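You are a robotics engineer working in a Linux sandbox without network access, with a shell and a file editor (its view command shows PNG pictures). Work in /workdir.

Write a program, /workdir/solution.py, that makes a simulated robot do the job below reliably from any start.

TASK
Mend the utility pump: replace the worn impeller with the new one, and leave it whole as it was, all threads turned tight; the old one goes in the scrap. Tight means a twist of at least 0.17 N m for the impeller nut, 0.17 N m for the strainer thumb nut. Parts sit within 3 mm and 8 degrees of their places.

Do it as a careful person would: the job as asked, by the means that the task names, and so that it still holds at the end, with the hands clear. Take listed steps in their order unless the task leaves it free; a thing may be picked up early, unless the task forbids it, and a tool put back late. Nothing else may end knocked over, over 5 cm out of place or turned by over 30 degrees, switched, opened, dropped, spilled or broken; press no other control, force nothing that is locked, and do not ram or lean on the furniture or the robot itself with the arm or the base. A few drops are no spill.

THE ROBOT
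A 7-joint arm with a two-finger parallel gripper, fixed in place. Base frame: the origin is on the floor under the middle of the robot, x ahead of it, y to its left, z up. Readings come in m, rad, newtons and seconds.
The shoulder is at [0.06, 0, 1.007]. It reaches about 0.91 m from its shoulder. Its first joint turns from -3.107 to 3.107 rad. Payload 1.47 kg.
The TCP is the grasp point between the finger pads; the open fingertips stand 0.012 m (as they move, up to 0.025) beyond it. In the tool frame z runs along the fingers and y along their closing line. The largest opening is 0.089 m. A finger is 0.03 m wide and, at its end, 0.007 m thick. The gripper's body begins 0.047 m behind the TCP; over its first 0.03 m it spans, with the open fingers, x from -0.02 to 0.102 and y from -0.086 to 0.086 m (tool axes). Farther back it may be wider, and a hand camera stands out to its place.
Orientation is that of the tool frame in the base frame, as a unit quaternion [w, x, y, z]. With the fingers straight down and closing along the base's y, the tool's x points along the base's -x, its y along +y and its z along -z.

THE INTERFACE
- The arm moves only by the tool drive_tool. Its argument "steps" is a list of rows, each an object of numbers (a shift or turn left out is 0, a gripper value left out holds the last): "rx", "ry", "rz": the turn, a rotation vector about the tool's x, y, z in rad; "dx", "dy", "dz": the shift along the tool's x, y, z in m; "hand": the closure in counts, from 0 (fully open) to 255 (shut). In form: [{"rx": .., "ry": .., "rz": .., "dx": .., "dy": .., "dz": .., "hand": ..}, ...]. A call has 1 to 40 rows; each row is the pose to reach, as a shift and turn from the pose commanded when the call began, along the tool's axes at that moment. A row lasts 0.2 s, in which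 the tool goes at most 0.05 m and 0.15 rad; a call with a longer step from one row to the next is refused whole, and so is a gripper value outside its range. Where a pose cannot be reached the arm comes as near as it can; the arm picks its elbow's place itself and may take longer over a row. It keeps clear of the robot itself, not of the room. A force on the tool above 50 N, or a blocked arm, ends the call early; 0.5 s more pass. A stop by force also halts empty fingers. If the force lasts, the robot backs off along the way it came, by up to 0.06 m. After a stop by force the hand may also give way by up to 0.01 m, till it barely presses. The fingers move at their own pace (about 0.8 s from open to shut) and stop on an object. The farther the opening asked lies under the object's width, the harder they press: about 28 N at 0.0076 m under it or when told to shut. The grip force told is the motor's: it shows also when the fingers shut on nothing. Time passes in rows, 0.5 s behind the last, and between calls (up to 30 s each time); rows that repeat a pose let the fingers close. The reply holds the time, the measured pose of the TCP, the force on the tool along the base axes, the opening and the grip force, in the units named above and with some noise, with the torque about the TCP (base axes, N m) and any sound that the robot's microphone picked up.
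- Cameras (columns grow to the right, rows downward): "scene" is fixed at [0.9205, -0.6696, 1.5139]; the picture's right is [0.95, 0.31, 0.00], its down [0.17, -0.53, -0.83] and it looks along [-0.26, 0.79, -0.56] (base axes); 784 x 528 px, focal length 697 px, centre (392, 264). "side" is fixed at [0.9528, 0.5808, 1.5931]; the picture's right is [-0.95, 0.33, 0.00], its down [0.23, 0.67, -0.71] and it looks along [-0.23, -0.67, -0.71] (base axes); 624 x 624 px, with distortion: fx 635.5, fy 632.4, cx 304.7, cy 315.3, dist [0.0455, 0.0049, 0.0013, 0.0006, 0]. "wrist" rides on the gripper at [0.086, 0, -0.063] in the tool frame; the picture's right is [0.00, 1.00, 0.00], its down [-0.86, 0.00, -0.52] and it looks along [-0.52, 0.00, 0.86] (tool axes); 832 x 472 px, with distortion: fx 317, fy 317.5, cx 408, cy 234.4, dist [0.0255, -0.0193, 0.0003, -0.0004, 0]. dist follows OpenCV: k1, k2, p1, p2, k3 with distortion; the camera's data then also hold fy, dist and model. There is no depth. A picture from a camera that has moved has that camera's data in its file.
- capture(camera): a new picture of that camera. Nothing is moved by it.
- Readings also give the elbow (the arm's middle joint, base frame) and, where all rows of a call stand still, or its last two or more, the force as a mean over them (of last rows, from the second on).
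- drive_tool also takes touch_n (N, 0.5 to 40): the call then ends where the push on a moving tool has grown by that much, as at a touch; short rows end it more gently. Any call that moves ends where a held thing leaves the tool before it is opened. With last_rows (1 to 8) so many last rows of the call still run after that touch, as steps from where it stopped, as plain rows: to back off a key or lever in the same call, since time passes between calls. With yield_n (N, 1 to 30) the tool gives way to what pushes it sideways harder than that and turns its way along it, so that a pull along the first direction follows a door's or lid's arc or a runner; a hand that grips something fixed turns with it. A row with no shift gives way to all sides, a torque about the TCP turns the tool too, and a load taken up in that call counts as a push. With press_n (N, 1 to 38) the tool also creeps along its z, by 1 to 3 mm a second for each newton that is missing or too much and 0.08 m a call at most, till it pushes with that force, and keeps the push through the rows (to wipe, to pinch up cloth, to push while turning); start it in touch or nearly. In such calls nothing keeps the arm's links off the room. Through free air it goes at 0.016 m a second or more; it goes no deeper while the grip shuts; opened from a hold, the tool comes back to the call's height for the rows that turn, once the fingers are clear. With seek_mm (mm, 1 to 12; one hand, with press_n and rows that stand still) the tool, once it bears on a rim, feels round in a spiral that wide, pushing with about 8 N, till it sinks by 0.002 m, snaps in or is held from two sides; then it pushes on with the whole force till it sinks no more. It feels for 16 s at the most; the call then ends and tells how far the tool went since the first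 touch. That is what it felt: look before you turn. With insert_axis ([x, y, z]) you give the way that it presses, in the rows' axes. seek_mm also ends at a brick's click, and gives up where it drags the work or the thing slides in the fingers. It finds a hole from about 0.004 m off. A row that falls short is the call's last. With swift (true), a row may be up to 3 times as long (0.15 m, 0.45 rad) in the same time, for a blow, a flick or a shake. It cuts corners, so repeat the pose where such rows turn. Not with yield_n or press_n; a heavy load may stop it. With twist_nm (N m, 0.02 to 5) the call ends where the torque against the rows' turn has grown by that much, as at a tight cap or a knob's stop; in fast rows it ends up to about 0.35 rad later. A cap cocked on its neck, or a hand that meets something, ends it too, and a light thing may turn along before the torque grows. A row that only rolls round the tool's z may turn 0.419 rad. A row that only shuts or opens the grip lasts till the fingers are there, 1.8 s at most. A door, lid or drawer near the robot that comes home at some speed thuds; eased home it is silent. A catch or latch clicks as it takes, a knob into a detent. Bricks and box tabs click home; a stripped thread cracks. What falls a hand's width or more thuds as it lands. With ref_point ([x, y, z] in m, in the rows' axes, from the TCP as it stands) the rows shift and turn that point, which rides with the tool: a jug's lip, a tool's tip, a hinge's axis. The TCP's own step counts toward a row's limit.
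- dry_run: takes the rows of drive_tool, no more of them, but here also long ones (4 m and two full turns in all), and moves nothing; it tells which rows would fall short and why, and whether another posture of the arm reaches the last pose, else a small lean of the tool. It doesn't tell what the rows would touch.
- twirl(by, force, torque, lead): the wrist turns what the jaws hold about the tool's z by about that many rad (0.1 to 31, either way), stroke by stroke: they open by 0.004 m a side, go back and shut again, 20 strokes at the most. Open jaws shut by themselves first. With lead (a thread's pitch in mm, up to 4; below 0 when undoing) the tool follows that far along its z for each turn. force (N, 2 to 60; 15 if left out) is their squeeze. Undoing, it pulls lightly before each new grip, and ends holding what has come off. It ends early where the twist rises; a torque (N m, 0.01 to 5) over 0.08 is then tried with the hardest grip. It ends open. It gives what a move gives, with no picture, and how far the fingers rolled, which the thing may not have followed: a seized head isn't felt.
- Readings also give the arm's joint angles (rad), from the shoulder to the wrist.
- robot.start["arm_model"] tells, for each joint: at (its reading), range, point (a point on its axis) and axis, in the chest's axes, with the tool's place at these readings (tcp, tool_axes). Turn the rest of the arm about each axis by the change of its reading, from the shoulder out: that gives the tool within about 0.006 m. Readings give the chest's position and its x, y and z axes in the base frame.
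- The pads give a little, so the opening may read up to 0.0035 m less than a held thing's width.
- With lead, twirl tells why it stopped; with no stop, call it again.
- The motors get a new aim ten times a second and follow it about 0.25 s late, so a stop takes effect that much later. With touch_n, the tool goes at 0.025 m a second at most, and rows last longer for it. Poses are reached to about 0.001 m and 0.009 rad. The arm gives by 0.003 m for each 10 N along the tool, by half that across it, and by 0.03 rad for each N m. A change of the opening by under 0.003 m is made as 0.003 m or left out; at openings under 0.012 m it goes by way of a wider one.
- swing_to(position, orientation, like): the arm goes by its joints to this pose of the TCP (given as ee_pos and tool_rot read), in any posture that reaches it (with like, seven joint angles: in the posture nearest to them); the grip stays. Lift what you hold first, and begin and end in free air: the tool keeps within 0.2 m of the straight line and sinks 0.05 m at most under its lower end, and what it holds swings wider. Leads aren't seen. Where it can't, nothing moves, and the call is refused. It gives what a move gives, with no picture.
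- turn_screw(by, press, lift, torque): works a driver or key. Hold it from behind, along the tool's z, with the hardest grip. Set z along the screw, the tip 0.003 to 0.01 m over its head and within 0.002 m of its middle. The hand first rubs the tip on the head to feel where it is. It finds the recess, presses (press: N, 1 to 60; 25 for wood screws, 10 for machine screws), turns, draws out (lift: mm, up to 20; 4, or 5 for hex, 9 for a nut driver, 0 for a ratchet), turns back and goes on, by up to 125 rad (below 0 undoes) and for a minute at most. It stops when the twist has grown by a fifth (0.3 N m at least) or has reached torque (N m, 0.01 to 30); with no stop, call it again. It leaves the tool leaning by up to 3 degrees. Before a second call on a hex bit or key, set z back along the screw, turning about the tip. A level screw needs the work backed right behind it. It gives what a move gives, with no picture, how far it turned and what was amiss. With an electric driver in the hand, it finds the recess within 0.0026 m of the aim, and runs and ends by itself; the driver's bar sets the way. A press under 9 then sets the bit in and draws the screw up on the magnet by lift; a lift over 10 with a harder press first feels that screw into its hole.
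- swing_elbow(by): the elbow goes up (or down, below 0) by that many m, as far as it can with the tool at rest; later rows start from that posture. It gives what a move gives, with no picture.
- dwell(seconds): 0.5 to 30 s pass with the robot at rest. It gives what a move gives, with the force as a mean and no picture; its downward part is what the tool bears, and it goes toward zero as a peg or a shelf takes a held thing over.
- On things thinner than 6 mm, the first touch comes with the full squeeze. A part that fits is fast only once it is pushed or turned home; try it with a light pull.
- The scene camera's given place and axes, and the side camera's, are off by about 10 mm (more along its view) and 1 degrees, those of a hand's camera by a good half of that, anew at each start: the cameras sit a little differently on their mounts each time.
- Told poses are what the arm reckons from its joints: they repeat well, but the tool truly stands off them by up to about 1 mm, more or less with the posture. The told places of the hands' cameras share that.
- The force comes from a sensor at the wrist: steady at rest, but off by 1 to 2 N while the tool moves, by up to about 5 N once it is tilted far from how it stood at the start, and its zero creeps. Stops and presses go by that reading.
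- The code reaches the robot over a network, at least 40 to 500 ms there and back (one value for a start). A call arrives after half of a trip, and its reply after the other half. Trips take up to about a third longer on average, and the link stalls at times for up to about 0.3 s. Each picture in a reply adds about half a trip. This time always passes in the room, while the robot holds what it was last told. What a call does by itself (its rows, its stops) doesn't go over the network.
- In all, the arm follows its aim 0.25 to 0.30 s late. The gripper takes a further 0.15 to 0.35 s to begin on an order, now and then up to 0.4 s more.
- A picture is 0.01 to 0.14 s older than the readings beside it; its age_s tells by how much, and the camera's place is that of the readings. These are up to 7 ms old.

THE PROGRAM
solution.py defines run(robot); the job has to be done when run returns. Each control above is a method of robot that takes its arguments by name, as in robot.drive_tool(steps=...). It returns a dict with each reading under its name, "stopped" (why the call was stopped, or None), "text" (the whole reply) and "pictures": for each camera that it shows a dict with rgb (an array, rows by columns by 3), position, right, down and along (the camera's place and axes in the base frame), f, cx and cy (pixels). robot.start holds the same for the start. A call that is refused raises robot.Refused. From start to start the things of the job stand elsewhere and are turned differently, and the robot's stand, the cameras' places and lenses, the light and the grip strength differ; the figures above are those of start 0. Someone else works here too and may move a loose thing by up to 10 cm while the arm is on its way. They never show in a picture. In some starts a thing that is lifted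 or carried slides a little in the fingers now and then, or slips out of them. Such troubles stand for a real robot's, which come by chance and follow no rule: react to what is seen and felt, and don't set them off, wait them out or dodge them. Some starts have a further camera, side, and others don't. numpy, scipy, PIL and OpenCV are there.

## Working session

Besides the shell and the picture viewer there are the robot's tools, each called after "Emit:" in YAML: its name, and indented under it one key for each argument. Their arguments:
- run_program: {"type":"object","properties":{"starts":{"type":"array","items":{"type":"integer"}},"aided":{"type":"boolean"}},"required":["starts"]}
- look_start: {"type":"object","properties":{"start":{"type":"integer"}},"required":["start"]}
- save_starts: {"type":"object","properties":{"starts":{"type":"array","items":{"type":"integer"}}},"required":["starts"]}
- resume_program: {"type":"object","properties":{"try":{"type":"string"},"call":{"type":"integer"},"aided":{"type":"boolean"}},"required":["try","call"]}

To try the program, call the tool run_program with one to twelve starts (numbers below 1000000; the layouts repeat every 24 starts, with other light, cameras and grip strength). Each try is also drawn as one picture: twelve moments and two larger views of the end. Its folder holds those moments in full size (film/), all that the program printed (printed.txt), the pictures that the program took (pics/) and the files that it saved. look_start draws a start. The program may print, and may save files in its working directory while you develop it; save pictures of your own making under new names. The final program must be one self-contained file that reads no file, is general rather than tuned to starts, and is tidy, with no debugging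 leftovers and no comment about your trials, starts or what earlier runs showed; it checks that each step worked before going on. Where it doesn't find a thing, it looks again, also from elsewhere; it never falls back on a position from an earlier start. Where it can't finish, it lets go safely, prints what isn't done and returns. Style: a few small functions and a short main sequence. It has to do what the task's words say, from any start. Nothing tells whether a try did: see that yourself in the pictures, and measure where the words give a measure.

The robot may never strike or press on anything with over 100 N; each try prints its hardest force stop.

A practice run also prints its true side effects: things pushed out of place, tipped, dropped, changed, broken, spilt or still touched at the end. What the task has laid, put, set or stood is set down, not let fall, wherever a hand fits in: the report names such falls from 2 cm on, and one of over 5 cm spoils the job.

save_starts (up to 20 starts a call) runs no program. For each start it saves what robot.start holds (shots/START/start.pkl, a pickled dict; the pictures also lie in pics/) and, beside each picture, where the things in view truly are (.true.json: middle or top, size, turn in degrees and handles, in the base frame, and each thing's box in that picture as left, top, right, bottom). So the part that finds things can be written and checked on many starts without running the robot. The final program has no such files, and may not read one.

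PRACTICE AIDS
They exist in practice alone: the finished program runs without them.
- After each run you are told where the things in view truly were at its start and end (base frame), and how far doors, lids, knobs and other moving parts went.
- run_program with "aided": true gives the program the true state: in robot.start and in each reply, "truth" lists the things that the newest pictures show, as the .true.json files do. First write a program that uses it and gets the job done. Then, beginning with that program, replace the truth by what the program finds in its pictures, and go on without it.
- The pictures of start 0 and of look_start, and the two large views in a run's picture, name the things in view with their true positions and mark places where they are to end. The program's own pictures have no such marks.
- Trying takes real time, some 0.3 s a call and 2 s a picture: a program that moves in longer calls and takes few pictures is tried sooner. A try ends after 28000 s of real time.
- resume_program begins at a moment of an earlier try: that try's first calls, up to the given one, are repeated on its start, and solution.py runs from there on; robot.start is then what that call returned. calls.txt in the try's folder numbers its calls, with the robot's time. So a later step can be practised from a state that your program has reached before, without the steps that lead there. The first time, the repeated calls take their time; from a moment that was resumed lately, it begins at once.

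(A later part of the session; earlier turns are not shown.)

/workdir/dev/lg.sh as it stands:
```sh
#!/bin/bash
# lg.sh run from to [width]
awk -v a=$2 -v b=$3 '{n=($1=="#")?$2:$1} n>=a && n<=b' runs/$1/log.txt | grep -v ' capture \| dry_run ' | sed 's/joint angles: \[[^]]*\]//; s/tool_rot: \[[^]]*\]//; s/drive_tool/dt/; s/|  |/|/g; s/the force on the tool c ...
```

```bash
cd /workdir; cat dev/hook.py; cat dev/exp_base.py; cat dev/exp2.py; cat dev/exp3.py; cat dev/mk.sh
```

```text
# ---------------------------------------------------------------- dev hook
import pickle as _pk, sys as _sys, time as _time
_NOTES = []
class _Spy:
    def __init__(s, robot):
        s._r = robot; s.start = robot.start; s.Refused = robot.Refused; s.n = 0; s.truth = robot.start.get('truth'); s.log = open('log.txt', 'w'); s.meta = {}
        s.last = robot.start; s.part = ''
        _pk.dump(dict(robot.start), open('start.pkl', 'wb'))
    def say(s, text, loud=False):
        s.log.write('# %d %s\n' % (s.n, text)); s.log.flush()
        if loud: _NOTES.append('%d %s' % (s.n, text))
    def __getattr__(s, name):
        f = getattr(s._r, name)
        def call(**kw):
            fr = _sys._getframe(1); who = []; part = ''
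            while fr and fr.f_code.co_name not in ('run', '<module>'):
                who.append(fr.f_code.co_name)
                p = fr.f_locals.get('part')
                if p is not None and not part: part = getattr(p, 'name', '')
                fr = fr.f_back
            who = [w for w in who if not w.startswith(('<', '_'))]; s.part = part
            r = f(**kw); s.n += 1
            if 'ee_pos' in r: s.last = r
            L = [l for l in r['text'].split('\n') if not l.startswith(('chest', 'elbow', 'truth', 'joints allow', 'mean force'))]
            txt = ' | '.join(L).replace('wrist_', '').replace("; the commanded pose now lies on the row's line, as far along as the tool got", '')
            a = {k: v for k, v in kw.items() if k not in ('steps', 'orientation', 'like')}
            s.log.write('%d %s [%s] %s %s :: %s\n' % (s.n, name, part, '<'.join(who[:5]), a or '', txt if name != 'capture' else '')); s.log.flush()
            for word in ('left the tool', 'heard', 'short', 'reach', 'hold nothing'):
                if word in txt and name not in ('capture', 'dry_run'): _NOTES.append('%d %s: %s %s' % (s.n, word, part, who[2:4])); break
            if 'seek_mm' in kw: _NOTES.append('%d seek %s' % (s.n, part))
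            if name == 'capture':
                if r.get('truth') is not None: s.truth = r['truth']
                pic = dict(r['pictures'][kw['camera']]); rgb = pic.pop('rgb')
                cv2.imwrite('p%03d.png' % s.n, rgb[..., ::-1])
                s.meta[s.n] = dict(pic=pic, cam=kw['camera'], truth=r.get('truth'), who=who, part=part, read={k: s.last[k] for k in ('ee_pos', 'tool_rot', 'grip_width', 'grip_force', 't', 'joint angles')})
                _pk.dump(s.meta, open('meta.pkl', 'wb'))
            return r
        return call
def _mm(p): return None if p is None else np.round(np.asarray(p) * 1000, 1).tolist()
def _ps(p): return None if p is None else '%s y%.0f t%.0f@%.0f' % (_mm(p[:3]), np.degrees(p[3]), np.degrees(tilt_of(p)), np.degrees(np.arctan2(p[5], p[4])) - 90)
def _wrap(name, after):
    f = globals()[name]
    def _g(*a, **k):
        r = f(*a, **k); after(r, *a, **k); return r
    _g.__name__ = name
    globals()[name] = _g
def _true(kind, pose):
    T = [(np.array(t['centre']) - kind.centre(pose), t['tilt']) for t in SPY.truth or [] if 'centre' in t and 'tilt' in t]
    if T: d, t = min(T, key=lambda d: np.linalg.norm(d[0])); return 'true-est %s tilt %s' % (_mm(d), t)
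    return ''
_LAST = []
def _keep(r, *a, **k): _LAST[:] = _LAST[-3:] + [r[0]]
_wrap('find', _keep)
def _fs(n): return ' / '.join('%.2f %s' % (s, _ps(p)) for s, p in _LAST[-n:])
_wrap('calibrate', lambda r, arm, p: SPY.say('pump %s mount %s' % (_mm(r), _mm(arm.mount))))
_wrap('find_held', lambda r, v, kind, e: SPY.say('held %s agr %.2f %s' % (_mm(r - e), agreement([v], kind.edges, r), _true(kind, r))))
_wrap('confirm', lambda r, v, kind, p: SPY.say('confirm %s at %s :: %s %s' % ('NONE' if r is None else 'ok', _ps(p), _fs(2), _true(kind, p if r is None else r))))
_wrap('inspect', lambda r, arm, b, rel, part, near: SPY.say('inspect %s %.2f at %s -> %s :: %s %s' % (part.name, r[0][0] if r else 0, _mm(near), _ps(r[0][1]) if r else None, _fs(2), _true(part.kind, r[0][1] if r else make_pose(near))), True))
_wrap('choose', lambda r, arm, b, rel, part, o: SPY.say('choose %s cost %.2f crowd %.2f %s regrip %s' % (part.name, r.cost, rel.crowding(on_pose(r.pose, hand_points(part.kind.opening))), _ps(r.pose), r.regrip and round(np.degrees(r.regrip))), r.regrip is not None))
_wrap('look_among_vanes', lambda r, *a: SPY.say('vanes %s %s' % (_ps(r), '' if r is None else _true(IMPELLER_NUT, r)), True))
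for _n in ('reach_for', 'take', 'insert', 'tighten', 'is_seen', 'park', 'scrap'):
    _wrap(_n, lambda r, *a, _n=_n: r or SPY.say('%s FALSE %s' % (_n, SPY.part), True))
_run = run
def run(robot):
    global SPY
    SPY = _Spy(robot); t0 = _time.time()
    try: _run(SPY)
    finally: print('; '.join(n.split(' at ')[0].split(' cost')[0] for n in _NOTES)[:700]); print('real %.0f s, cpu %.0f s' % (_time.time() - t0, _time.process_time()))

# ---------------------------------------------------------------- experiment helpers
import pickle, re
def resumed(robot, run):
    robot.start = pickle.load(open(f'/workdir/runs/{run}/start.pkl', 'rb')); arm = Arm(robot)
    arm.note(robot.drive_tool(steps=[{}]))
    for l in open(f'/workdir/runs/{run}/log.txt'):
        m = re.match(r'# \d+ pump (\[.*?\]) mount (\[.*?\])', l)
        if m: arm.mount = np.array(eval(m[2])) / 1000; return arm, np.array(eval(m[1])) / 1000
def tip_over(arm, bench, part):
    """turns it a quarter further from upright"""
    real = globals()['grips']
    def forced(part):
        axis = turn_of(part.pose)[:, 2]
        return [Grip(0, g.pose, np.radians(-26)) for g in corner_grips(part.kind, part.pose)
                if turn_of(g.pose)[2, 0] > 0.85 and (axis[2] > .9 or axis @ heading(g.pose[3]) > 0.98)]
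    globals()['grips'] = forced
    try: grip = reach_for(arm, bench, part)
    finally: globals()['grips'] = real
    if grip and take(arm, part, grip): set_down(arm, bench, part, lambda: free_spots(bench, part), grip.regrip)
    locate(arm, bench, part)
import os
def bench_from(run, n, pump):
    M = pickle.load(open(f'/workdir/runs/{run}/meta.pkl', 'rb')); T = {}
    for k in sorted(M):
        if k <= n:
            for t in M[k]['truth'] or []:
                key = t['name'] if t['name'] != 'strainer thumb nut' else None
                if key: T[key] = t
            nuts = [t for t in M[k]['truth'] or [] if t['name'] == 'strainer thumb nut']
            if len(nuts) == 2: T['left'], T['right'] = nuts
    bench = Bench(pump)
    names = ['left', 'right', 'strainer foot', 'inlet filter sleeve', 'suction plate', 'impeller nut', 'worn impeller', 'new impeller']
    for key, (name, kind, seat) in zip(names, COVERS + [(n, IMPELLER, IMPELLER_SEAT) for n in names[-2:]]):
        t = T[key]; bench.parts.append(Part(name, kind, bench.pose(seat), make_pose(np.array(t['centre']) - kind.height / 2 * UP, np.radians(t['yaw']))))
    bench.tray = make_pose(at_height(T['scrap']['top'], pump[2]), np.radians(T['scrap']['yaw']))
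    for k in sorted(M):
        if M[k]['who'][:2] == ['look', 'survey']:
            e = M[k]; p = dict(e['pic'], rgb=cv2.imread(f'/workdir/runs/{run}/p{k:03d}.png')[..., ::-1].copy()); bench.views.append(View(p))
    return bench
def tell(arm, bench, name):
    for t in SPY.truth or []:
        if t['name'] == name:
            c = in_pose(bench.pump, np.array(t['centre'])); print('  lies', np.round(c * 1000).tolist(), 'r %.0f' % (1000 * np.hypot(*c[:2])), 'tilt', t['tilt']); return
    print('  not in view')
def state(robot, run, n, index):
    arm, pump = resumed(robot, run)
    bench = bench_from(run, n, pump); return arm, bench, bench.parts[index]

def run(robot):
    arm, bench, part = state(robot, '017_start46', 190, 5)
    for p in bench.parts: print(p.name, np.round(1000 * in_pose(bench.pump, p.pose[:3])))
    part.pose = part.seat + make_pose(0.02 * heading(0.))
    *covers, worn, new = bench.parts
    new.pose = new.seat
    try:
        for p in covers[::-1]: handle(arm, bench, fit, p)
        print(is_seen(arm, bench, WHOLE_PUMP, bench.pump))
    except Unfinished as e: print('Unfinished', e)
    withdraw(arm, bench)
#!/bin/bash
# mk.sh [extra files]  -> solution.py = main + extras + hook
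cd /workdir/dev; cat main.py "$@" hook.py > ../solution.py; python -m py_compile ../solution.py && echo built
```

```bash
cd /workdir; dev/lg.sh 037_start70 263 340 230; echo ....; grep '^# ' runs/037_start70/log.txt | awk '$2>340' | cut -c1-150 | head -70
```

```text
# 263 confirm ok at [358.6, 549.8, 740.0] y-45 t0@-90 :: 0.78 [359.3, 548.8, 740.0] y-72 t0@-90 / 0.00 None 
264 dt [impeller nut] move<rise<travel<look_at  :: t: 1180.8 | [0.3583, 0.5496, 0.995] | force: [-0.4, 0.9, -0.2] |  width: 0.0381 | force: 0.0 | 
265 dt [impeller nut] move<travel<look_at<locate  :: t: 1184.7 | [0.7275, 0.1763, 0.9983] | force: [-0.2, 1.2, 0.6] |  width: 0.0381 | force: 0.0 | 
266 dt [impeller nut] move<travel<look_at<locate  :: t: 1186.1 | [0.7301, 0.1768, 0.9963] | force: [-0.1, 1.0, 0.5] |  width: 0.0381 | force: 0.0 | 
# 267 confirm NONE at [729.5, 177.2, 744.0] y46 t0@-90 :: 0.21 [722.8, 185.4, 744.0] y46 t0@-90 / 0.27 [729.7, 178.2, 754.7] y46 t89@45 
268 dt [impeller nut] set_fingers<hunt<locate<free_nut  :: t: 1189.2 | [0.7301, 0.1766, 0.9954] | force: [-0.2, 0.9, 0.3] |  width: 0.0876 | force: 0.1 | 
269 dt [impeller nut] move<rise<travel<look_at  :: t: 1190.6 | [0.7306, 0.1777, 1.02] | force: [0.2, 1.1, 0.4] |  width: 0.0876 | force: 0.1 | 
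270 dt [impeller nut] move<travel<look_at<suspects  :: t: 1195.8 | [0.7292, 0.1767, 1.0199] | force: [-0.1, 0.6, 0.6] |  width: 0.0876 | force: 0.0 | 
271 dt [impeller nut] move<travel<look_at<suspects  :: t: 1197.7 | [0.7298, 0.1774, 1.0198] | force: [-0.4, 1.1, 0.0] |  width: 0.0876 | force: 0.1 | 
273 dt [impeller nut] move<travel<look_at<inspect  :: t: 1203.8 | [0.6214, 0.2069, 0.9907] | force: [-0.3, 0.7, 0.5] |  width: 0.0876 | force: 0.2 | 
275 dt [impeller nut] move<travel<look_at<inspect  :: t: 1207.9 | [0.6218, 0.2076, 0.8539] | force: [-0.1, 0.9, 0.7] |  width: 0.0876 | force: 0.1 | 
277 dt [impeller nut] move<travel<look_at<inspect  :: t: 1212.0 | [0.621, 0.2073, 0.8536] | force: [0.3, -0.1, 0.2] |  width: 0.0876 | force: 0.1 | 
# 278 inspect impeller nut 0.37 at [621.5, 207.6, 754.0] -> [619.4, 213.4, 768.0] y46 t180@-90 :: 0.37 [619.4, 213.4, 768.0] y46 t180@-90 / 0.54 [612.6, 211.9, 741.2] y46 t9@-11 
279 dt [impeller nut] move<travel<look_at<inspect  :: t: 1223.8 | [0.7302, 0.1787, 0.8444] | force: [0.0, 0.8, 0.3] |  width: 0.0876 | force: 0.0 | 
281 dt [impeller nut] move<rise<travel<look_at  :: t: 1227.5 | [0.7286, 0.1786, 1.0237] | force: [-0.4, 0.7, 0.3] |  width: 0.0876 | force: 0.0 | 
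282 dt [impeller nut] move<travel<look_at<inspect  :: t: 1230.7 | [0.7297, 0.1774, 1.0225] | force: [0.1, 0.9, 0.7] |  width: 0.0876 | force: 0.1 | 
284 dt [impeller nut] move<travel<look_at<inspect  :: t: 1234.8 | [0.7294, 0.1777, 1.0166] | force: [-0.4, 0.9, 0.1] |  width: 0.0876 | force: 0.0 | 
# 285 inspect impeller nut 0.37 at [729.5, 177.2, 744.0] -> [739.9, 198.5, 758.0] y46 t180@-90 :: 0.34 [757.1, 181.9, 754.7] y46 t92@-218 / 0.42 [739.9, 198.5, 751.1] y46 t180@-90 
286 dt [impeller nut] move<travel<look_at<suspects  :: t: 1243.2 | [0.7497, 0.1267, 0.994] | force: [-0.1, 0.5, 0.5] |  width: 0.0876 | force: 0.1 | 
288 dt [impeller nut] move<rise<travel<look_at  :: t: 1246.5 | [0.7499, 0.1272, 0.9981] | force: [-0.1, 1.0, 0.6] |  width: 0.0876 | force: 0.0 | 
289 dt [impeller nut] move<travel<look_at<suspects  :: t: 1248.5 | [0.636, 0.2402, 0.9972] | force: [-0.2, 0.7, 0.3] |  width: 0.0876 | force: 0.1 | 
291 dt [impeller nut] move<travel<look_at<inspect  :: t: 1254.4 | [0.5686, 0.2076, 0.8587] | force: [0.1, 0.2, 0.1] |  width: 0.0876 | force: 0.0 | 
293 dt [impeller nut] move<travel<look_at<inspect  :: t: 1258.2 | [0.5674, 0.2075, 0.8576] | force: [-0.4, 0.7, 0.2] |  width: 0.0876 | force: 0.0 | 
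295 dt [impeller nut] move<rise<travel<look_at  :: t: 1260.8 | [0.5676, 0.2076, 0.9028] | force: [0.0, 0.5, 0.1] |  width: 0.0876 | force: 0.0 | 
296 dt [impeller nut] move<travel<look_at<inspect  :: t: 1264.0 | [0.5681, 0.2084, 0.9011] | force: [0.1, 0.8, 0.2] |  width: 0.0876 | force: 0.0 | 
# 297 inspect impeller nut 0.34 at [568.0, 207.6, 754.0] -> [567.7, 210.5, 754.0] y46 t0@-90 :: 0.34 [567.7, 210.5, 754.0] y46 t0@-90 / 0.56 [559.8, 210.3, 740.7] y46 t7@-20 
298 dt [impeller nut] move<rise<travel<look_at  :: t: 1272.7 | [0.5678, 0.2073, 1.058] | force: [0.0, 0.9, 0.2] |  width: 0.0876 | force: 0.1 | 
299 dt [impeller nut] move<travel<look_at<suspects  :: t: 1275.1 | [0.6826, 0.3717, 1.0589] | force: [0.1, 0.3, 0.2] |  width: 0.0876 | force: 0.1 | 
301 dt [impeller nut] move<travel<look_at<suspects  :: t: 1281.4 | [0.5055, 0.195, 1.0578] | force: [0.0, 1.2, 0.4] |  width: 0.0876 | force: 0.0 | 
303 dt [impeller nut] move<travel<look_at<suspects  :: t: 1287.1 | [0.5231, 0.3532, 0.9901] | force: [-0.3, 0.7, -0.1] |  width: 0.0876 | force: 0.1 | 
305 dt [impeller nut] move<travel<look_at<suspects  :: t: 1292.9 | [0.4872, 0.0359, 0.9695] | force: [-0.1, 0.8, 0.3] |  width: 0.0876 | force: 0.0 | 
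307 dt [impeller nut] move<rise<travel<look_at  :: t: 1296.5 | [0.4875, 0.0357, 1.055] | force: [-0.1, 0.9, 0.2] |  width: 0.0876 | force: 0.0 | 
308 dt [impeller nut] move<travel<look_at<suspects  :: t: 1301.8 | [0.5893, 0.4136, 1.0548] | force: [0.1, 1.0, 0.2] |  width: 0.0876 | force: 0.1 | 
309 dt [impeller nut] move<travel<look_at<suspects  :: t: 1303.8 | [0.6078, 0.4899, 1.0542] | force: [-0.1, 0.7, 0.1] |  width: 0.0876 | force: 0.0 | 
311 dt [impeller nut] move<travel<look_at<suspects  :: t: 1310.7 | [0.4167, 0.2955, 1.0504] | force: [-0.2, 0.7, -0.2] |  width: 0.0876 | force: 0.1 | 
312 dt [impeller nut] move<travel<look_at<suspects  :: t: 1312.5 | [0.3881, 0.2689, 1.0502] | force: [-0.2, 0.8, 0.3] |  width: 0.0876 | force: 0.1 | 
314 dt [impeller nut] move<travel<look_at<inspect  :: t: 1318.1 | [0.2873, 0.2833, 0.8663] | force: [0.2, 0.9, -0.1] |  width: 0.0876 | force: 0.0 | 
316 dt [impeller nut] move<travel<look_at<inspect  :: t: 1322.2 | [0.2859, 0.2831, 0.8659] | force: [-0.2, 0.9, 0.2] |  width: 0.0876 | force: 0.0 | 
318 dt [impeller nut] move<travel<look_at<inspect  :: t: 1328.0 | [0.2862, 0.2831, 0.866] | force: [-0.1, 0.6, 0.5] |  width: 0.0876 | force: 0.1 | 
319 dt [impeller nut] move<travel<look_at<inspect  :: t: 1332.6 | [0.2862, 0.2831, 0.8657] | force: [0.4, 0.6, -0.3] |  width: 0.0876 | force: 0.0 | 
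# 320 inspect impeller nut 0.25 at [286.3, 283.2, 766.0] -> [285.2, 278.5, 766.0] y46 t0@-90 :: 0.25 [285.2, 278.5, 766.0] y46 t0@-90 / 0.59 [286.1, 286.9, 751.8] y46 t5@-158 
321 dt [impeller nut] move<rise<travel<look_at  :: t: 1342.2 | [0.2865, 0.2833, 0.9707] | force: [-0.3, 0.8, 0.2] |  width: 0.0876 | force: 0.0 | 
322 dt [impeller nut] move<travel<look_at<suspects  :: t: 1347.2 | [0.4278, 0.4543, 0.9694] | force: [-0.1, 1.1, 0.7] |  width: 0.0876 | force: 0.1 | 
323 dt [impeller nut] move<travel<look_at<suspects  :: t: 1349.4 | [0.4699, 0.5042, 0.969] | force: [0.2, 0.5, 0.1] |  width: 0.0876 | force: 0.1 | 
325 dt [impeller nut] move<travel<look_at<inspect  :: t: 1354.2 | [0.3638, 0.5508, 0.8666] | force: [-0.1, 0.9, 0.2] |  width: 0.0876 | force: 0.1 | 
327 dt [impeller nut] move<travel<look_at<inspect  :: t: 1358.3 | [0.3646, 0.55, 0.866] | force: [0.1, 0.7, 0.1] |  width: 0.0876 | force: 0.0 | 
329 dt [impeller nut] move<travel<look_at<inspect  :: t: 1362.4 | [0.3631, 0.5509, 0.8664] | force: [-0.2, 0.7, 0.0] |  width: 0.0876 | force: 0.1 | 
# 330 inspect impeller nut 0.29 at [363.8, 550.2, 766.0] -> [353.0, 572.2, 764.7] y46 t88@-139 :: 0.29 [353.0, 572.2, 764.7] y46 t88@-139 / 0.64 [359.7, 548.8, 752.8] y46 t2@-178 
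331 dt [impeller nut] move<rise<travel<look_at  :: t: 1372.2 | [0.3629, 0.5508, 0.9704] | force: [0.1, 0.8, 0.1] |  width: 0.0876 | force: 0.1 | 
332 dt [impeller nut] move<travel<look_at<suspects  :: t: 1374.7 | [0.3718, 0.4063, 0.9693] | force: [-0.1, 1.0, 0.0] |  width: 0.0876 | force: 0.1 | 
334 dt [impeller nut] move<travel<look_at<suspects  :: t: 1379.8 | [0.418, 0.6558, 0.9691] | force: [0.2, 1.2, 0.1] |  width: 0.0876 | force: 0.0 | 
336 dt [impeller nut] move<travel<look_at<suspects  :: t: 1385.1 | [0.2214, 0.4595, 0.9698] | force: [0.0, 0.7, 0.1] |  width: 0.0876 | force: 0.1 | 
338 dt [impeller nut] move<travel<look_at<inspect  :: t: 1391.0 | [0.3466, 0.5463, 0.8662] | force: [0.0, 0.8, 0.1] |  width: 0.0876 | force: 0.1 | 
340 dt [impeller nut] move<travel<look_at<inspect  :: t: 1395.8 | [0.3473, 0.5452, 0.8657] | force: [0.1, 0.9, 0.2] |  width: 0.0876 | force: 0.0 | 
....
# 343 inspect impeller nut 0.27 at [347.4, 545.9, 766.0] -> [351.5, 572.1, 764.7] y46 t93@-133 :: 0.27 [351.5, 572.1, 764.7] y46 t93@-133 / 0.66 [360.
# 352 inspect impeller nut 0.27 at [727.4, 106.8, 743.3] -> [725.6, 94.7, 754.7] y46 t91@64 :: 0.27 [725.6, 94.7, 754.7] y46 t91@64 / 0.28 [722.0, 99.
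# 359 inspect impeller nut 0.30 at [588.0, 391.4, 877.2] -> [569.9, 412.2, 794.0] y46 t180@-90 :: 0.30 [569.9, 412.2, 794.0] y46 t180@-90 / 0.31 [585.
# 366 inspect impeller nut 0.27 at [558.6, 83.6, 762.2] -> [560.6, 86.1, 743.4] y46 t24@63 :: 0.24 [579.7, 111.2, 754.7] y46 t87@-139 / 0.32 [560.6, 8
# 374 inspect impeller nut 0.44 at [751.8, 184.3, 744.0] -> [746.2, 191.9, 741.2] y46 t58@-229 :: 0.32 [760.0, 171.4, 754.7] y46 t86@-43 / 0.49 [746.2
# 381 inspect impeller nut 0.52 at [547.7, 340.2, 854.0] -> [553.0, 336.1, 858.7] y46 t56@-248 :: 0.40 [549.4, 341.8, 868.0] y46 t180@-90 / 0.57 [553.
# 382 choose impeller nut cost 2.38 crowd 5.33 [549.2, 345.4, 879.9] y112 t35@-248 regrip 3
# 387 confirm ok at [553.0, 336.1, 858.7] y46 t56@-248 :: 0.79 [551.7, 339.3, 858.7] y46 t45@-247 / 0.38 [550.6, 341.2, 863.8] y46 t180@-90 
# 389 confirm ok at [551.7, 339.3, 858.7] y46 t45@-247 :: 0.65 [551.5, 338.5, 858.7] y46 t51@-248 / 0.30 [549.1, 344.8, 865.2] y46 t180@-90 
# 390 reach_for FALSE impeller nut
# 393 confirm ok at [551.5, 338.5, 858.7] y46 t51@-248 :: 0.70 [552.7, 338.1, 858.7] y46 t51@-244 / 0.42 [549.4, 345.4, 864.4] y46 t180@-90 
# 398 choose impeller nut cost 2.51 crowd 5.36 [551.8, 340.1, 880.6] y116 t32@-64 regrip 60
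# 401 confirm ok at [552.7, 338.1, 858.7] y46 t51@-244 :: 0.62 [553.3, 336.1, 858.7] y46 t57@-248 / 0.36 [549.3, 345.9, 864.5] y46 t180@-90 
# 403 confirm ok at [553.3, 336.1, 858.7] y46 t57@-248 :: 0.66 [553.1, 335.9, 858.7] y46 t56@-249 / 0.36 [548.9, 346.1, 863.7] y46 t180@-90 
# 404 reach_for FALSE impeller nut
# 407 confirm ok at [553.1, 335.9, 858.7] y46 t56@-249 :: 0.66 [552.8, 336.5, 858.7] y46 t51@-250 / 0.42 [551.2, 343.8, 863.8] y46 t180@-90 
# 420 choose impeller nut cost 4.50 crowd 4.52 [538.2, 347.7, 879.5] y155 t16@-205 regrip -16
# 423 confirm ok at [552.8, 336.5, 858.7] y46 t51@-250 :: 0.71 [553.4, 337.3, 858.7] y46 t51@-242 / 0.44 [559.4, 341.2, 864.4] y46 t180@-90 
# 425 confirm ok at [553.4, 337.3, 858.7] y46 t51@-242 :: 0.63 [552.2, 338.1, 858.7] y46 t48@-241 / 0.30 [553.2, 339.2, 864.5] y46 t180@-90 
# 426 reach_for FALSE impeller nut
# 429 confirm ok at [552.2, 338.1, 858.7] y46 t48@-241 :: 0.74 [553.3, 337.4, 858.7] y46 t49@-243 / 0.37 [551.0, 344.1, 864.7] y46 t180@-90 
# 444 choose impeller nut cost 4.50 crowd 4.67 [540.3, 345.6, 879.3] y-18 t12@-198 regrip 12
# 449 confirm ok at [553.3, 337.4, 858.7] y46 t49@-243 :: 0.55 [552.5, 336.2, 858.7] y46 t57@-250 / 0.37 [548.1, 342.4, 864.7] y46 t180@-90 
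# 451 confirm ok at [552.5, 336.2, 858.7] y46 t57@-250 :: 0.56 [552.4, 336.4, 858.7] y46 t56@-247 / 0.41 [550.2, 343.0, 863.7] y46 t180@-90 
# 452 reach_for FALSE impeller nut
# 456 confirm ok at [552.4, 336.4, 858.7] y46 t56@-247 :: 0.70 [553.6, 336.8, 858.7] y46 t51@-243 / 0.44 [550.4, 343.9, 863.8] y46 t180@-90 
# 471 choose impeller nut cost 4.50 crowd 5.21 [549.3, 343.6, 877.2] y132 t3@-48 regrip 3
# 474 confirm ok at [553.6, 336.8, 858.7] y46 t51@-243 :: 0.77 [553.0, 337.8, 858.7] y46 t50@-242 / 0.38 [550.0, 344.7, 864.4] y46 t180@-90 
# 476 confirm ok at [553.0, 337.8, 858.7] y46 t50@-242 :: 0.69 [552.5, 338.2, 858.7] y46 t47@-243 / 0.39 [550.2, 344.5, 864.6] y46 t180@-90 
# 477 reach_for FALSE impeller nut
# 480 confirm ok at [552.5, 338.2, 858.7] y46 t47@-243 :: 0.75 [553.0, 337.5, 858.7] y46 t50@-242 / 0.45 [549.7, 344.3, 864.9] y46 t180@-90 
# 507 choose impeller nut cost 4.50 crowd 5.30 [549.8, 342.6, 879.7] y-32 t16@-32 regrip -16
# 512 confirm ok at [553.0, 337.5, 858.7] y46 t50@-242 :: 0.38 [549.9, 334.8, 858.7] y46 t56@-242 / 0.35 [546.6, 340.6, 864.6] y46 t180@-90 
# 514 confirm NONE at [549.9, 334.8, 858.7] y46 t56@-242 :: 0.32 [551.8, 336.4, 858.7] y46 t59@-244 / 0.34 [541.6, 347.2, 863.9] y46 t180@-90 
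# 514 reach_for FALSE impeller nut
# 518 confirm ok at [549.9, 334.8, 858.7] y46 t56@-242 :: 0.71 [553.4, 336.8, 858.7] y46 t51@-246 / 0.37 [550.9, 346.8, 863.9] y46 t180@-90 
# 537 choose impeller nut cost 4.50 crowd 5.28 [553.0, 331.0, 876.9] y99 t60@-81 regrip 60
# 540 confirm ok at [553.4, 336.8, 858.7] y46 t51@-246 :: 0.55 [553.0, 336.1, 858.7] y46 t56@-248 / 0.35 [553.8, 339.9, 864.5] y46 t180@-90 
# 542 confirm ok at [553.0, 336.1, 858.7] y46 t56@-248 :: 0.57 [553.2, 336.1, 858.7] y46 t57@-246 / 0.34 [554.0, 341.4, 863.8] y46 t180@-90 
# 543 reach_for FALSE impeller nut
# 546 confirm ok at [553.2, 336.1, 858.7] y46 t57@-246 :: 0.74 [553.4, 337.0, 858.7] y46 t51@-244 / 0.43 [550.6, 343.9, 863.8] y46 t180@-90 
# 569 choose impeller nut cost 4.50 crowd 5.34 [543.9, 346.7, 878.8] y-34 t50@-214 regrip 50
# 574 confirm ok at [553.4, 337.0, 858.7] y46 t51@-244 :: 0.57 [552.4, 336.9, 858.7] y46 t56@-248 / 0.35 [552.6, 339.5, 864.4] y46 t180@-90 
# 576 confirm ok at [552.4, 336.9, 858.7] y46 t56@-248 :: 0.49 [552.6, 337.0, 858.7] y46 t56@-247 / 0.39 [553.1, 340.1, 863.8] y46 t180@-90 
# 577 reach_for FALSE impeller nut
# 581 confirm ok at [552.6, 337.0, 858.7] y46 t56@-247 :: 0.72 [553.3, 337.4, 858.7] y46 t52@-242 / 0.45 [549.9, 344.7, 863.8] y46 t180@-90 
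# 595 choose impeller nut cost 4.50 crowd 5.38 [558.1, 334.3, 876.8] y133 t60@-47 regrip 60
# 598 confirm ok at [553.3, 337.4, 858.7] y46 t52@-242 :: 0.55 [554.2, 336.9, 858.7] y46 t55@-243 / 0.35 [551.1, 338.3, 864.3] y46 t180@-90 
# 600 confirm ok at [554.2, 336.9, 858.7] y46 t55@-243 :: 0.64 [553.9, 335.9, 858.7] y46 t57@-247 / 0.32 [550.3, 345.2, 863.9] y46 t180@-90 
# 601 reach_for FALSE impeller nut
# 604 confirm ok at [553.9, 335.9, 858.7] y46 t57@-247 :: 0.75 [553.9, 336.8, 858.7] y46 t51@-241 / 0.38 [551.0, 343.5, 863.8] y46 t180@-90 
# 621 choose impeller nut cost 4.50 crowd 5.44 [551.3, 344.2, 877.1] y89 t3@-91 regrip 3
# 625 confirm ok at [553.9, 336.8, 858.7] y46 t51@-241 :: 0.80 [552.6, 337.1, 858.7] y46 t49@-249 / 0.45 [549.4, 343.9, 864.4] y46 t180@-90 
# 627 confirm ok at [552.6, 337.1, 858.7] y46 t49@-249 :: 0.73 [552.6, 336.9, 858.7] y46 t51@-247 / 0.44 [548.7, 344.4, 864.6] y46 t180@-90 
# 627 reach_for FALSE impeller nut
# 630 confirm ok at [552.6, 337.1, 858.7] y46 t49@-249 :: 0.72 [553.3, 337.2, 858.7] y46 t50@-244 / 0.41 [550.2, 344.2, 864.6] y46 t180@-90 
# 667 choose impeller nut cost 4.50 crowd 6.21 [551.5, 341.8, 880.3] y161 t22@-19 regrip 22
# 670 confirm ok at [553.3, 337.2, 858.7] y46 t50@-244 :: 0.63 [554.2, 336.4, 858.7] y46 t57@-245 / 0.33 [551.8, 346.6, 864.5] y46 t180@-90 
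# 672 confirm ok at [554.2, 336.4, 858.7] y46 t57@-245 :: 0.63 [553.9, 336.4, 858.7] y46 t56@-246 / 0.35 [550.9, 347.0, 863.7] y46 t180@-90 
# 672 reach_for FALSE impeller nut
# 675 confirm ok at [554.2, 336.4, 858.7] y46 t57@-245 :: 0.74 [553.7, 336.9, 858.7] y46 t50@-242 / 0.41 [551.2, 343.5, 863.7] y46 t180@-90 
# 695 choose impeller nut cost 4.50 crowd 5.38 [555.2, 343.8, 877.3] y208 t3@28 regrip 3
# 698 confirm ok at [553.7, 336.9, 858.7] y46 t50@-242 :: 0.44 [552.9, 337.0, 858.7] y46 t54@-247 / 0.37 [548.9, 338.8, 864.6] y46 t180@-90 
# 700 confirm ok at [552.9, 337.0, 858.7] y46 t54@-247 :: 0.53 [554.0, 336.8, 858.7] y46 t57@-246 / 0.36 [549.7, 342.8, 864.1] y46 t180@-90 
# 700 reach_for FALSE impeller nut
# 703 confirm ok at [552.9, 337.0, 858.7] y46 t54@-247 :: 0.77 [553.3, 337.1, 858.7] y46 t51@-241 / 0.44 [549.6, 344.2, 864.1] y46 t180@-90 
# 727 choose impeller nut cost 2.32 crowd 5.26 [548.6, 345.6, 880.4] y119 t35@-241 regrip 3
# 731 confirm ok at [553.3, 337.1, 858.7] y46 t51@-241 :: 0.83 [552.1, 340.1, 858.7] y46 t42@-242 / 0.39 [549.6, 344.6, 864.4] y46 t180@-90 
# 733 confirm ok at [552.1, 340.1, 858.7] y46 t42@-242 :: 0.57 [552.5, 337.5, 858.7] y46 t53@-247 / 0.29 [554.4, 334.5, 865.5] y46 t180@-90 
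# 734 reach_for FALSE impeller nut
```

```bash
cd /workdir; for r in runs/036_* runs/037_*; do grep -h 'feel<insert' $r/log.txt | grep -i ' nut\]' | sed 's/tool_rot: \[[^]]*\]//; s/joint angles: \[[^]]*\]//' | awk -v r=$(basename $r) '{print r, $0}' | sed 's/drive_tool//; s/drive<feel<insert<fit<handle//; s/{.touch_n.: 3.5} :: //; s/grip_.*stopped/stopped/' | cut -c1-190; done | head -100
```

```text
036_start48 185  [impeller nut]  t: 879.4 | ee_pos: [0.6286, 0.2471, 0.9132] |  | force: [-1.3, -0.8, 0.7] | torque: [0.04, -0.01, 0.0] | stopped in row 2: the force on the tool changed by a
036_start48 271  [right thumb nut]  t: 1159.8 | ee_pos: [0.6692, 0.2081, 0.9374] |  | force: [-0.3, -0.5, 0.9] | torque: [0.08, -0.04, -0.01] | stopped in row 2: the force on the tool change
036_start48 295  [left thumb nut]  t: 1351.0 | ee_pos: [0.5908, 0.2883, 0.943] |  | force: [-1.4, -0.5, 1.0] | torque: [0.0, -0.11, 0.03] | stopped in row 2: the force on the tool changed by
036_start49 189  [impeller nut]  t: 937.6 | ee_pos: [0.5203, -0.2198, 0.912] |  | force: [-0.4, -0.7, 0.8] | torque: [0.07, -0.04, -0.01] | stopped in row 2: the force on the tool changed by
036_start49 275  [right thumb nut]  t: 1255.0 | ee_pos: [0.5194, -0.2755, 0.9368] |  | force: [-0.2, -0.2, 1.0] | torque: [0.01, 0.01, 0.01] | stopped in row 2: the force on the tool changed
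036_start49 300  [left thumb nut]  t: 1451.2 | ee_pos: [0.5215, -0.1632, 0.9433] |  | force: [-1.6, 0.5, 1.0] | torque: [-0.07, -0.07, 0.0] | stopped in row 2: the force on the tool changed 
036_start50 198  [impeller nut]  t: 850.7 | ee_pos: [0.4702, -0.12, 0.9112] |  | force: [1.3, 0.7, 0.1] | torque: [-0.14, 0.15, -0.03] | stopped in row 2: the force on the tool changed by as
036_start50 321  [right thumb nut]  t: 1214.2 | ee_pos: [0.4705, -0.1756, 0.9415] |  | force: [-0.3, 1.0, -1.0] | torque: [-0.14, 0.08, -0.02] | stopped in row 2: the force on the tool chang
036_start50 347  [left thumb nut]  t: 1418.5 | ee_pos: [0.4701, -0.0638, 0.9416] |  | force: [-0.6, 1.4, -0.3] | torque: [-0.21, 0.04, -0.03] | stopped in row 2: the force on the tool change
036_start51 185  [impeller nut]  t: 883.8 | ee_pos: [0.5585, 0.3893, 0.9114] |  | force: [-0.1, -0.4, 0.8] | torque: [0.03, 0.0, 0.03] | stopped in row 2: the force on the tool changed by as
036_start51 269  [right thumb nut]  t: 1160.5 | ee_pos: [0.5985, 0.3496, 0.9363] |  | force: [-0.3, -0.2, 0.6] | torque: [0.04, -0.07, 0.06] | stopped in row 2: the force on the tool changed
036_start51 293  [left thumb nut]  t: 1352.4 | ee_pos: [0.5193, 0.4289, 0.9367] |  | force: [-2.3, -1.6, 0.8] | torque: [-0.07, 0.07, 0.03] | stopped in row 2: the force on the tool changed 
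036_start52 187  [impeller nut]  t: 934.4 | ee_pos: [0.5609, 0.3206, 0.9139] |  | force: [0.0, 0.2, 0.4] | torque: [-0.06, 0.02, -0.02] | stopped in row 2: the force on the tool changed by a
036_start52 293  [right thumb nut]  t: 1288.3 | ee_pos: [0.5977, 0.2784, 0.9376] |  | force: [0.6, 0.6, -0.2] | torque: [-0.07, 0.1, -0.01] | stopped in row 2: the force on the tool changed 
036_start52 317  [left thumb nut]  t: 1484.0 | ee_pos: [0.5192, 0.3582, 0.937] |  | force: [0.3, 0.7, 0.1] | torque: [-0.06, 0.02, -0.03] | stopped in row 2: the force on the tool changed by
036_start53 185  [impeller nut]  t: 855.1 | ee_pos: [0.5942, 0.3539, 0.9125] |  | force: [-0.1, 0.0, 0.2] | torque: [-0.01, -0.06, -0.01] | stopped in row 2: the force on the tool changed by
036_start53 269  [right thumb nut]  t: 1117.5 | ee_pos: [0.6336, 0.314, 0.9372] |  | force: [-0.2, -0.5, 0.3] | torque: [0.13, -0.02, 0.02] | stopped in row 2: the force on the tool changed 
036_start53 293  [left thumb nut]  t: 1302.0 | ee_pos: [0.5549, 0.3934, 0.9373] |  | force: [-0.1, -0.8, 0.1] | torque: [0.14, -0.06, 0.03] | stopped in row 2: the force on the tool changed 
036_start54 184  [impeller nut]  t: 889.4 | ee_pos: [0.4692, -0.1206, 0.9113] |  | force: [-0.1, 0.7, 0.8] | torque: [-0.1, -0.04, -0.01] | stopped in row 2: the force on the tool changed by
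036_start54 269  [right thumb nut]  t: 1190.6 | ee_pos: [0.4702, -0.1765, 0.9417] |  | force: [-0.5, 1.6, -0.3] | torque: [-0.21, -0.02, 0.0] | stopped in row 2: the force on the tool change
036_start54 294  [left thumb nut]  t: 1383.1 | ee_pos: [0.4712, -0.0643, 0.9422] |  | force: [-0.8, 1.5, 0.2] | torque: [-0.22, 0.0, 0.01] | stopped in row 2: the force on the tool changed b
036_start55 185  [impeller nut]  t: 873.5 | ee_pos: [0.5196, -0.0704, 0.912] |  | force: [-0.8, -0.3, 1.4] | torque: [-0.01, -0.08, 0.01] | stopped in row 2: the force on the tool changed by
036_start55 289  [right thumb nut]  t: 1178.2 | ee_pos: [0.5202, -0.1263, 0.9366] |  | force: [-0.2, 0.0, 1.3] | torque: [-0.06, -0.06, 0.0] | stopped in row 2: the force on the tool changed
036_start55 313  [left thumb nut]  t: 1364.1 | ee_pos: [0.521, -0.0142, 0.9422] |  | force: [-0.6, 0.1, 0.9] | torque: [-0.02, -0.06, -0.01] | stopped in row 2: the force on the tool changed
036_start56 193  [impeller nut]  t: 834.6 | ee_pos: [0.4533, 0.3534, 0.9141] |  | force: [-0.5, -1.1, 0.5] | torque: [0.03, 0.02, -0.01] | stopped in row 2: the force on the tool changed by 
036_start56 279  [right thumb nut]  t: 1112.1 | ee_pos: [0.4926, 0.3143, 0.942] |  | force: [-1.2, -0.9, 0.5] | torque: [0.02, -0.04, -0.02] | stopped in row 2: the force on the tool changed
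036_start56 304  [left thumb nut]  t: 1302.7 | ee_pos: [0.4133, 0.3939, 0.9419] |  | force: [-0.9, -0.8, 0.8] | torque: [0.03, 0.0, -0.02] | stopped in row 2: the force on the tool changed b
036_start57 198  [impeller nut]  t: 964.9 | ee_pos: [0.4879, 0.3185, 0.9123] |  | force: [-0.1, -0.1, 1.6] | torque: [-0.01, 0.01, 0.04] | stopped in row 2: the force on the tool changed by 
036_start57 282  [right thumb nut]  t: 1253.5 | ee_pos: [0.5273, 0.2783, 0.9371] |  | force: [-0.1, 0.1, 1.7] | torque: [0.01, 0.08, 0.03] | stopped in row 2: the force on the tool changed b
036_start57 307  [left thumb nut]  t: 1451.7 | ee_pos: [0.4487, 0.3588, 0.9421] |  | force: [-0.1, 0.4, 1.0] | torque: [-0.09, 0.02, 0.03] | stopped in row 2: the force on the tool changed b
036_start58 202  [impeller nut]  t: 919.1 | ee_pos: [0.5945, 0.2831, 0.9117] |  | force: [-0.4, 0.5, 0.7] | torque: [-0.06, -0.06, 0.0] | stopped in row 2: the force on the tool changed by a
036_start58 309  [right thumb nut]  t: 1256.7 | ee_pos: [0.6337, 0.2432, 0.9364] |  | force: [-0.3, 0.4, 1.2] | torque: [0.03, -0.1, -0.02] | stopped in row 2: the force on the tool changed 
036_start58 333  [left thumb nut]  t: 1447.3 | ee_pos: [0.5545, 0.3226, 0.937] |  | force: [-0.4, 0.7, 0.6] | torque: [-0.04, -0.07, 0.01] | stopped in row 2: the force on the tool changed b
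036_start59 191  [impeller nut]  t: 878.2 | ee_pos: [0.4869, 0.39, 0.9111] |  | force: [0.1, -1.0, 0.4] | torque: [0.12, 0.0, -0.02] | stopped in row 2: the force on the tool changed by as m
036_start59 275  [right thumb nut]  t: 1149.0 | ee_pos: [0.5271, 0.3508, 0.9359] |  | force: [0.1, -1.0, 0.2] | torque: [0.16, 0.07, -0.02] | stopped in row 2: the force on the tool changed 
036_start59 299  [left thumb nut]  t: 1335.5 | ee_pos: [0.4481, 0.4304, 0.9418] |  | force: [0.0, -1.9, -1.0] | torque: [0.2, 0.09, -0.01] | stopped in row 2: the force on the tool changed b
037_start60 184  [impeller nut]  t: 867.2 | ee_pos: [0.559, 0.2479, 0.9122] |  | force: [-0.3, -0.7, -5.0] | torque: [0.03, -0.06, 0.02] | stopped in row 2: the force on the tool changed by 
037_start60 330  [right thumb nut]  t: 1263.3 | ee_pos: [0.5985, 0.2082, 0.9364] |  | force: [-0.7, 0.2, -0.1] | torque: [0.05, -0.08, -0.06] | stopped in row 2: the force on the tool change
037_start60 450  [left thumb nut]  t: 1537.3 | ee_pos: [0.5192, 0.2876, 0.9412] |  | force: [-1.2, -0.1, -1.4] | torque: [-0.04, -0.06, -0.01] | stopped in row 2: the force on the tool chang
037_start61 183  [impeller nut]  t: 894.5 | ee_pos: [0.4705, -0.12, 0.9134] |  | force: [1.9, 0.6, 0.1] | torque: [-0.05, 0.26, -0.01] | stopped in row 2: the force on the tool changed by as
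037_start61 287  [right thumb nut]  t: 1240.6 | ee_pos: [0.4715, -0.1763, 0.9434] |  | force: [0.2, 0.7, 0.3] | torque: [-0.04, 0.19, -0.02] | stopped in row 2: the force on the tool changed
037_start61 312  [left thumb nut]  t: 1440.9 | ee_pos: [0.4709, -0.0645, 0.9428] |  | force: [0.7, 1.0, -0.5] | torque: [-0.1, 0.18, -0.03] | stopped in row 2: the force on the tool changed 
037_start62 217  [impeller nut]  t: 947.7 | ee_pos: [0.488, 0.3891, 0.9113] |  | force: [-0.8, -0.6, -3.5] | torque: [0.06, 0.04, -0.07] | stopped in row 2: the force on the tool changed by 
037_start62 327  [right thumb nut]  t: 1287.1 | ee_pos: [0.5274, 0.3494, 0.936] |  | force: [0.1, -0.7, 0.1] | torque: [0.17, 0.06, -0.08] | stopped in row 2: the force on the tool changed b
037_start62 352  [left thumb nut]  t: 1483.7 | ee_pos: [0.448, 0.4284, 0.9356] |  | force: [0.2, -1.2, -0.5] | torque: [0.14, 0.13, -0.07] | stopped in row 2: the force on the tool changed b
037_start63 191  [impeller nut]  t: 890.7 | ee_pos: [0.4881, 0.3878, 0.9118] |  | force: [-0.2, 0.4, 0.1] | torque: [-0.05, -0.08, -0.03] | stopped in row 2: the force on the tool changed by
037_start63 276  [right thumb nut]  t: 1175.2 | ee_pos: [0.5274, 0.3478, 0.9376] |  | force: [-0.1, 0.5, -0.2] | torque: [-0.02, -0.08, -0.04] | stopped in row 2: the force on the tool chang
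037_start63 301  [left thumb nut]  t: 1368.0 | ee_pos: [0.4485, 0.4272, 0.9376] |  | force: [0.2, 0.2, -0.3] | torque: [0.06, -0.04, -0.03] | stopped in row 2: the force on the tool changed 
037_start64 189  [impeller nut]  t: 887.0 | ee_pos: [0.1698, 0.5196, 0.9109] |  | force: [0.0, -0.3, 0.5] | torque: [0.07, 0.01, 0.0] | stopped in row 2: the force on the tool changed by as 
037_start64 297  [right thumb nut]  t: 1230.7 | ee_pos: [0.2259, 0.5198, 0.9364] |  | force: [0.4, 0.1, 0.6] | torque: [0.03, 0.03, 0.0] | stopped in row 2: the force on the tool changed by 
037_start64 321  [left thumb nut]  t: 1420.6 | ee_pos: [0.1135, 0.5205, 0.9415] |  | force: [0.5, -0.7, 0.2] | torque: [0.01, 0.05, 0.01] | stopped in row 2: the force on the tool changed by
037_start65 182  [impeller nut]  t: 854.2 | ee_pos: [0.4703, -0.2199, 0.9121] |  | force: [-0.4, -1.0, 0.4] | torque: [0.15, -0.08, -0.01] | stopped in row 2: the force on the tool changed b
037_start65 271  [right thumb nut]  t: 1141.6 | ee_pos: [0.4712, -0.2768, 0.9427] |  | force: [-1.0, -0.6, 0.0] | torque: [0.14, -0.06, 0.01] | stopped in row 2: the force on the tool change
037_start65 296  [left thumb nut]  t: 1330.3 | ee_pos: [0.4696, -0.164, 0.9368] |  | force: [-0.5, -0.4, 0.8] | torque: [0.1, -0.03, 0.01] | stopped in row 2: the force on the tool changed b
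037_start66 186  [impeller nut]  t: 857.0 | ee_pos: [0.1704, 0.5195, 0.9109] |  | force: [1.1, -2.4, 1.3] | torque: [0.03, 0.0, 0.02] | stopped in row 2: the force on the tool changed by as 
037_start66 291  [right thumb nut]  t: 1173.7 | ee_pos: [0.2261, 0.5201, 0.9363] |  | force: [0.5, -0.8, 0.8] | torque: [0.11, 0.07, -0.01] | stopped in row 2: the force on the tool changed 
037_start66 316  [left thumb nut]  t: 1364.4 | ee_pos: [0.1139, 0.5199, 0.9411] |  | force: [0.0, -0.5, -0.5] | torque: [0.08, 0.01, 0.02] | stopped in row 2: the force on the tool changed b
037_start67 186  [impeller nut]  t: 878.8 | ee_pos: [0.4884, 0.3194, 0.9145] |  | force: [-0.7, -0.1, 0.2] | torque: [-0.05, -0.03, 0.01] | stopped in row 2: the force on the tool changed by
037_start67 272  [right thumb nut]  t: 1155.9 | ee_pos: [0.5278, 0.2787, 0.9415] |  | force: [-0.3, 0.1, 0.1] | torque: [-0.03, -0.06, 0.01] | stopped in row 2: the force on the tool changed
037_start67 297  [left thumb nut]  t: 1353.7 | ee_pos: [0.4494, 0.3582, 0.9413] |  | force: [-0.1, 0.4, 0.3] | torque: [-0.08, -0.03, 0.01] | stopped in row 2: the force on the tool changed 
037_start68 198  [impeller nut]  t: 864.5 | ee_pos: [0.4876, 0.3186, 0.9137] |  | force: [0.5, -0.9, -0.1] | torque: [0.02, 0.14, 0.0] | stopped in row 2: the force on the tool changed by as
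037_start68 315  [right thumb nut]  t: 1186.2 | ee_pos: [0.5275, 0.279, 0.9419] |  | force: [0.1, -1.0, 0.3] | torque: [0.03, 0.19, -0.01] | stopped in row 2: the force on the tool changed b
037_start68 341  [left thumb nut]  t: 1380.3 | ee_pos: [0.4485, 0.3577, 0.9417] |  | force: [0.8, -0.7, -0.7] | torque: [-0.01, 0.22, -0.01] | stopped in row 2: the force on the tool changed
037_start69 188  [impeller nut]  t: 883.4 | ee_pos: [0.5588, 0.249, 0.9117] |  | force: [0.0, -0.3, 0.3] | torque: [0.01, 0.0, -0.01] | stopped in row 2: the force on the tool changed by as 
037_start69 273  [right thumb nut]  t: 1167.5 | ee_pos: [0.599, 0.2094, 0.9414] |  | force: [-0.2, -0.5, -0.6] | torque: [0.04, 0.05, 0.0] | stopped in row 2: the force on the tool changed b
037_start69 300  [left thumb nut]  t: 1379.0 | ee_pos: [0.5191, 0.2884, 0.9368] |  | force: [0.2, -0.2, 0.1] | torque: [-0.03, 0.08, -0.01] | stopped in row 2: the force on the tool changed 
037_start70 202  [impeller nut]  t: 1002.1 | ee_pos: [0.5228, 0.3537, 0.9129] |  | force: [-1.0, 0.9, -3.1] | torque: [-0.03, -0.01, 0.03] | stopped in row 2: the force on the tool changed b
037_start71 185  [impeller nut]  t: 935.8 | ee_pos: [0.5209, -0.1201, 0.9122] |  | force: [-2.2, -1.2, 1.2] | torque: [0.0, 0.07, -0.02] | stopped in row 2: the force on the tool changed by 
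037_start71 269  [right thumb nut]  t: 1233.9 | ee_pos: [0.5208, -0.1761, 0.9371] |  | force: [0.6, -0.4, 0.0] | torque: [0.06, 0.08, -0.01] | stopped in row 2: the force on the tool changed
037_start71 294  [left thumb nut]  t: 1431.1 | ee_pos: [0.5212, -0.0642, 0.9431] |  | force: [0.1, 0.0, 0.0] | torque: [-0.01, 0.13, 0.0] | stopped in row 2: the force on the tool changed by
```

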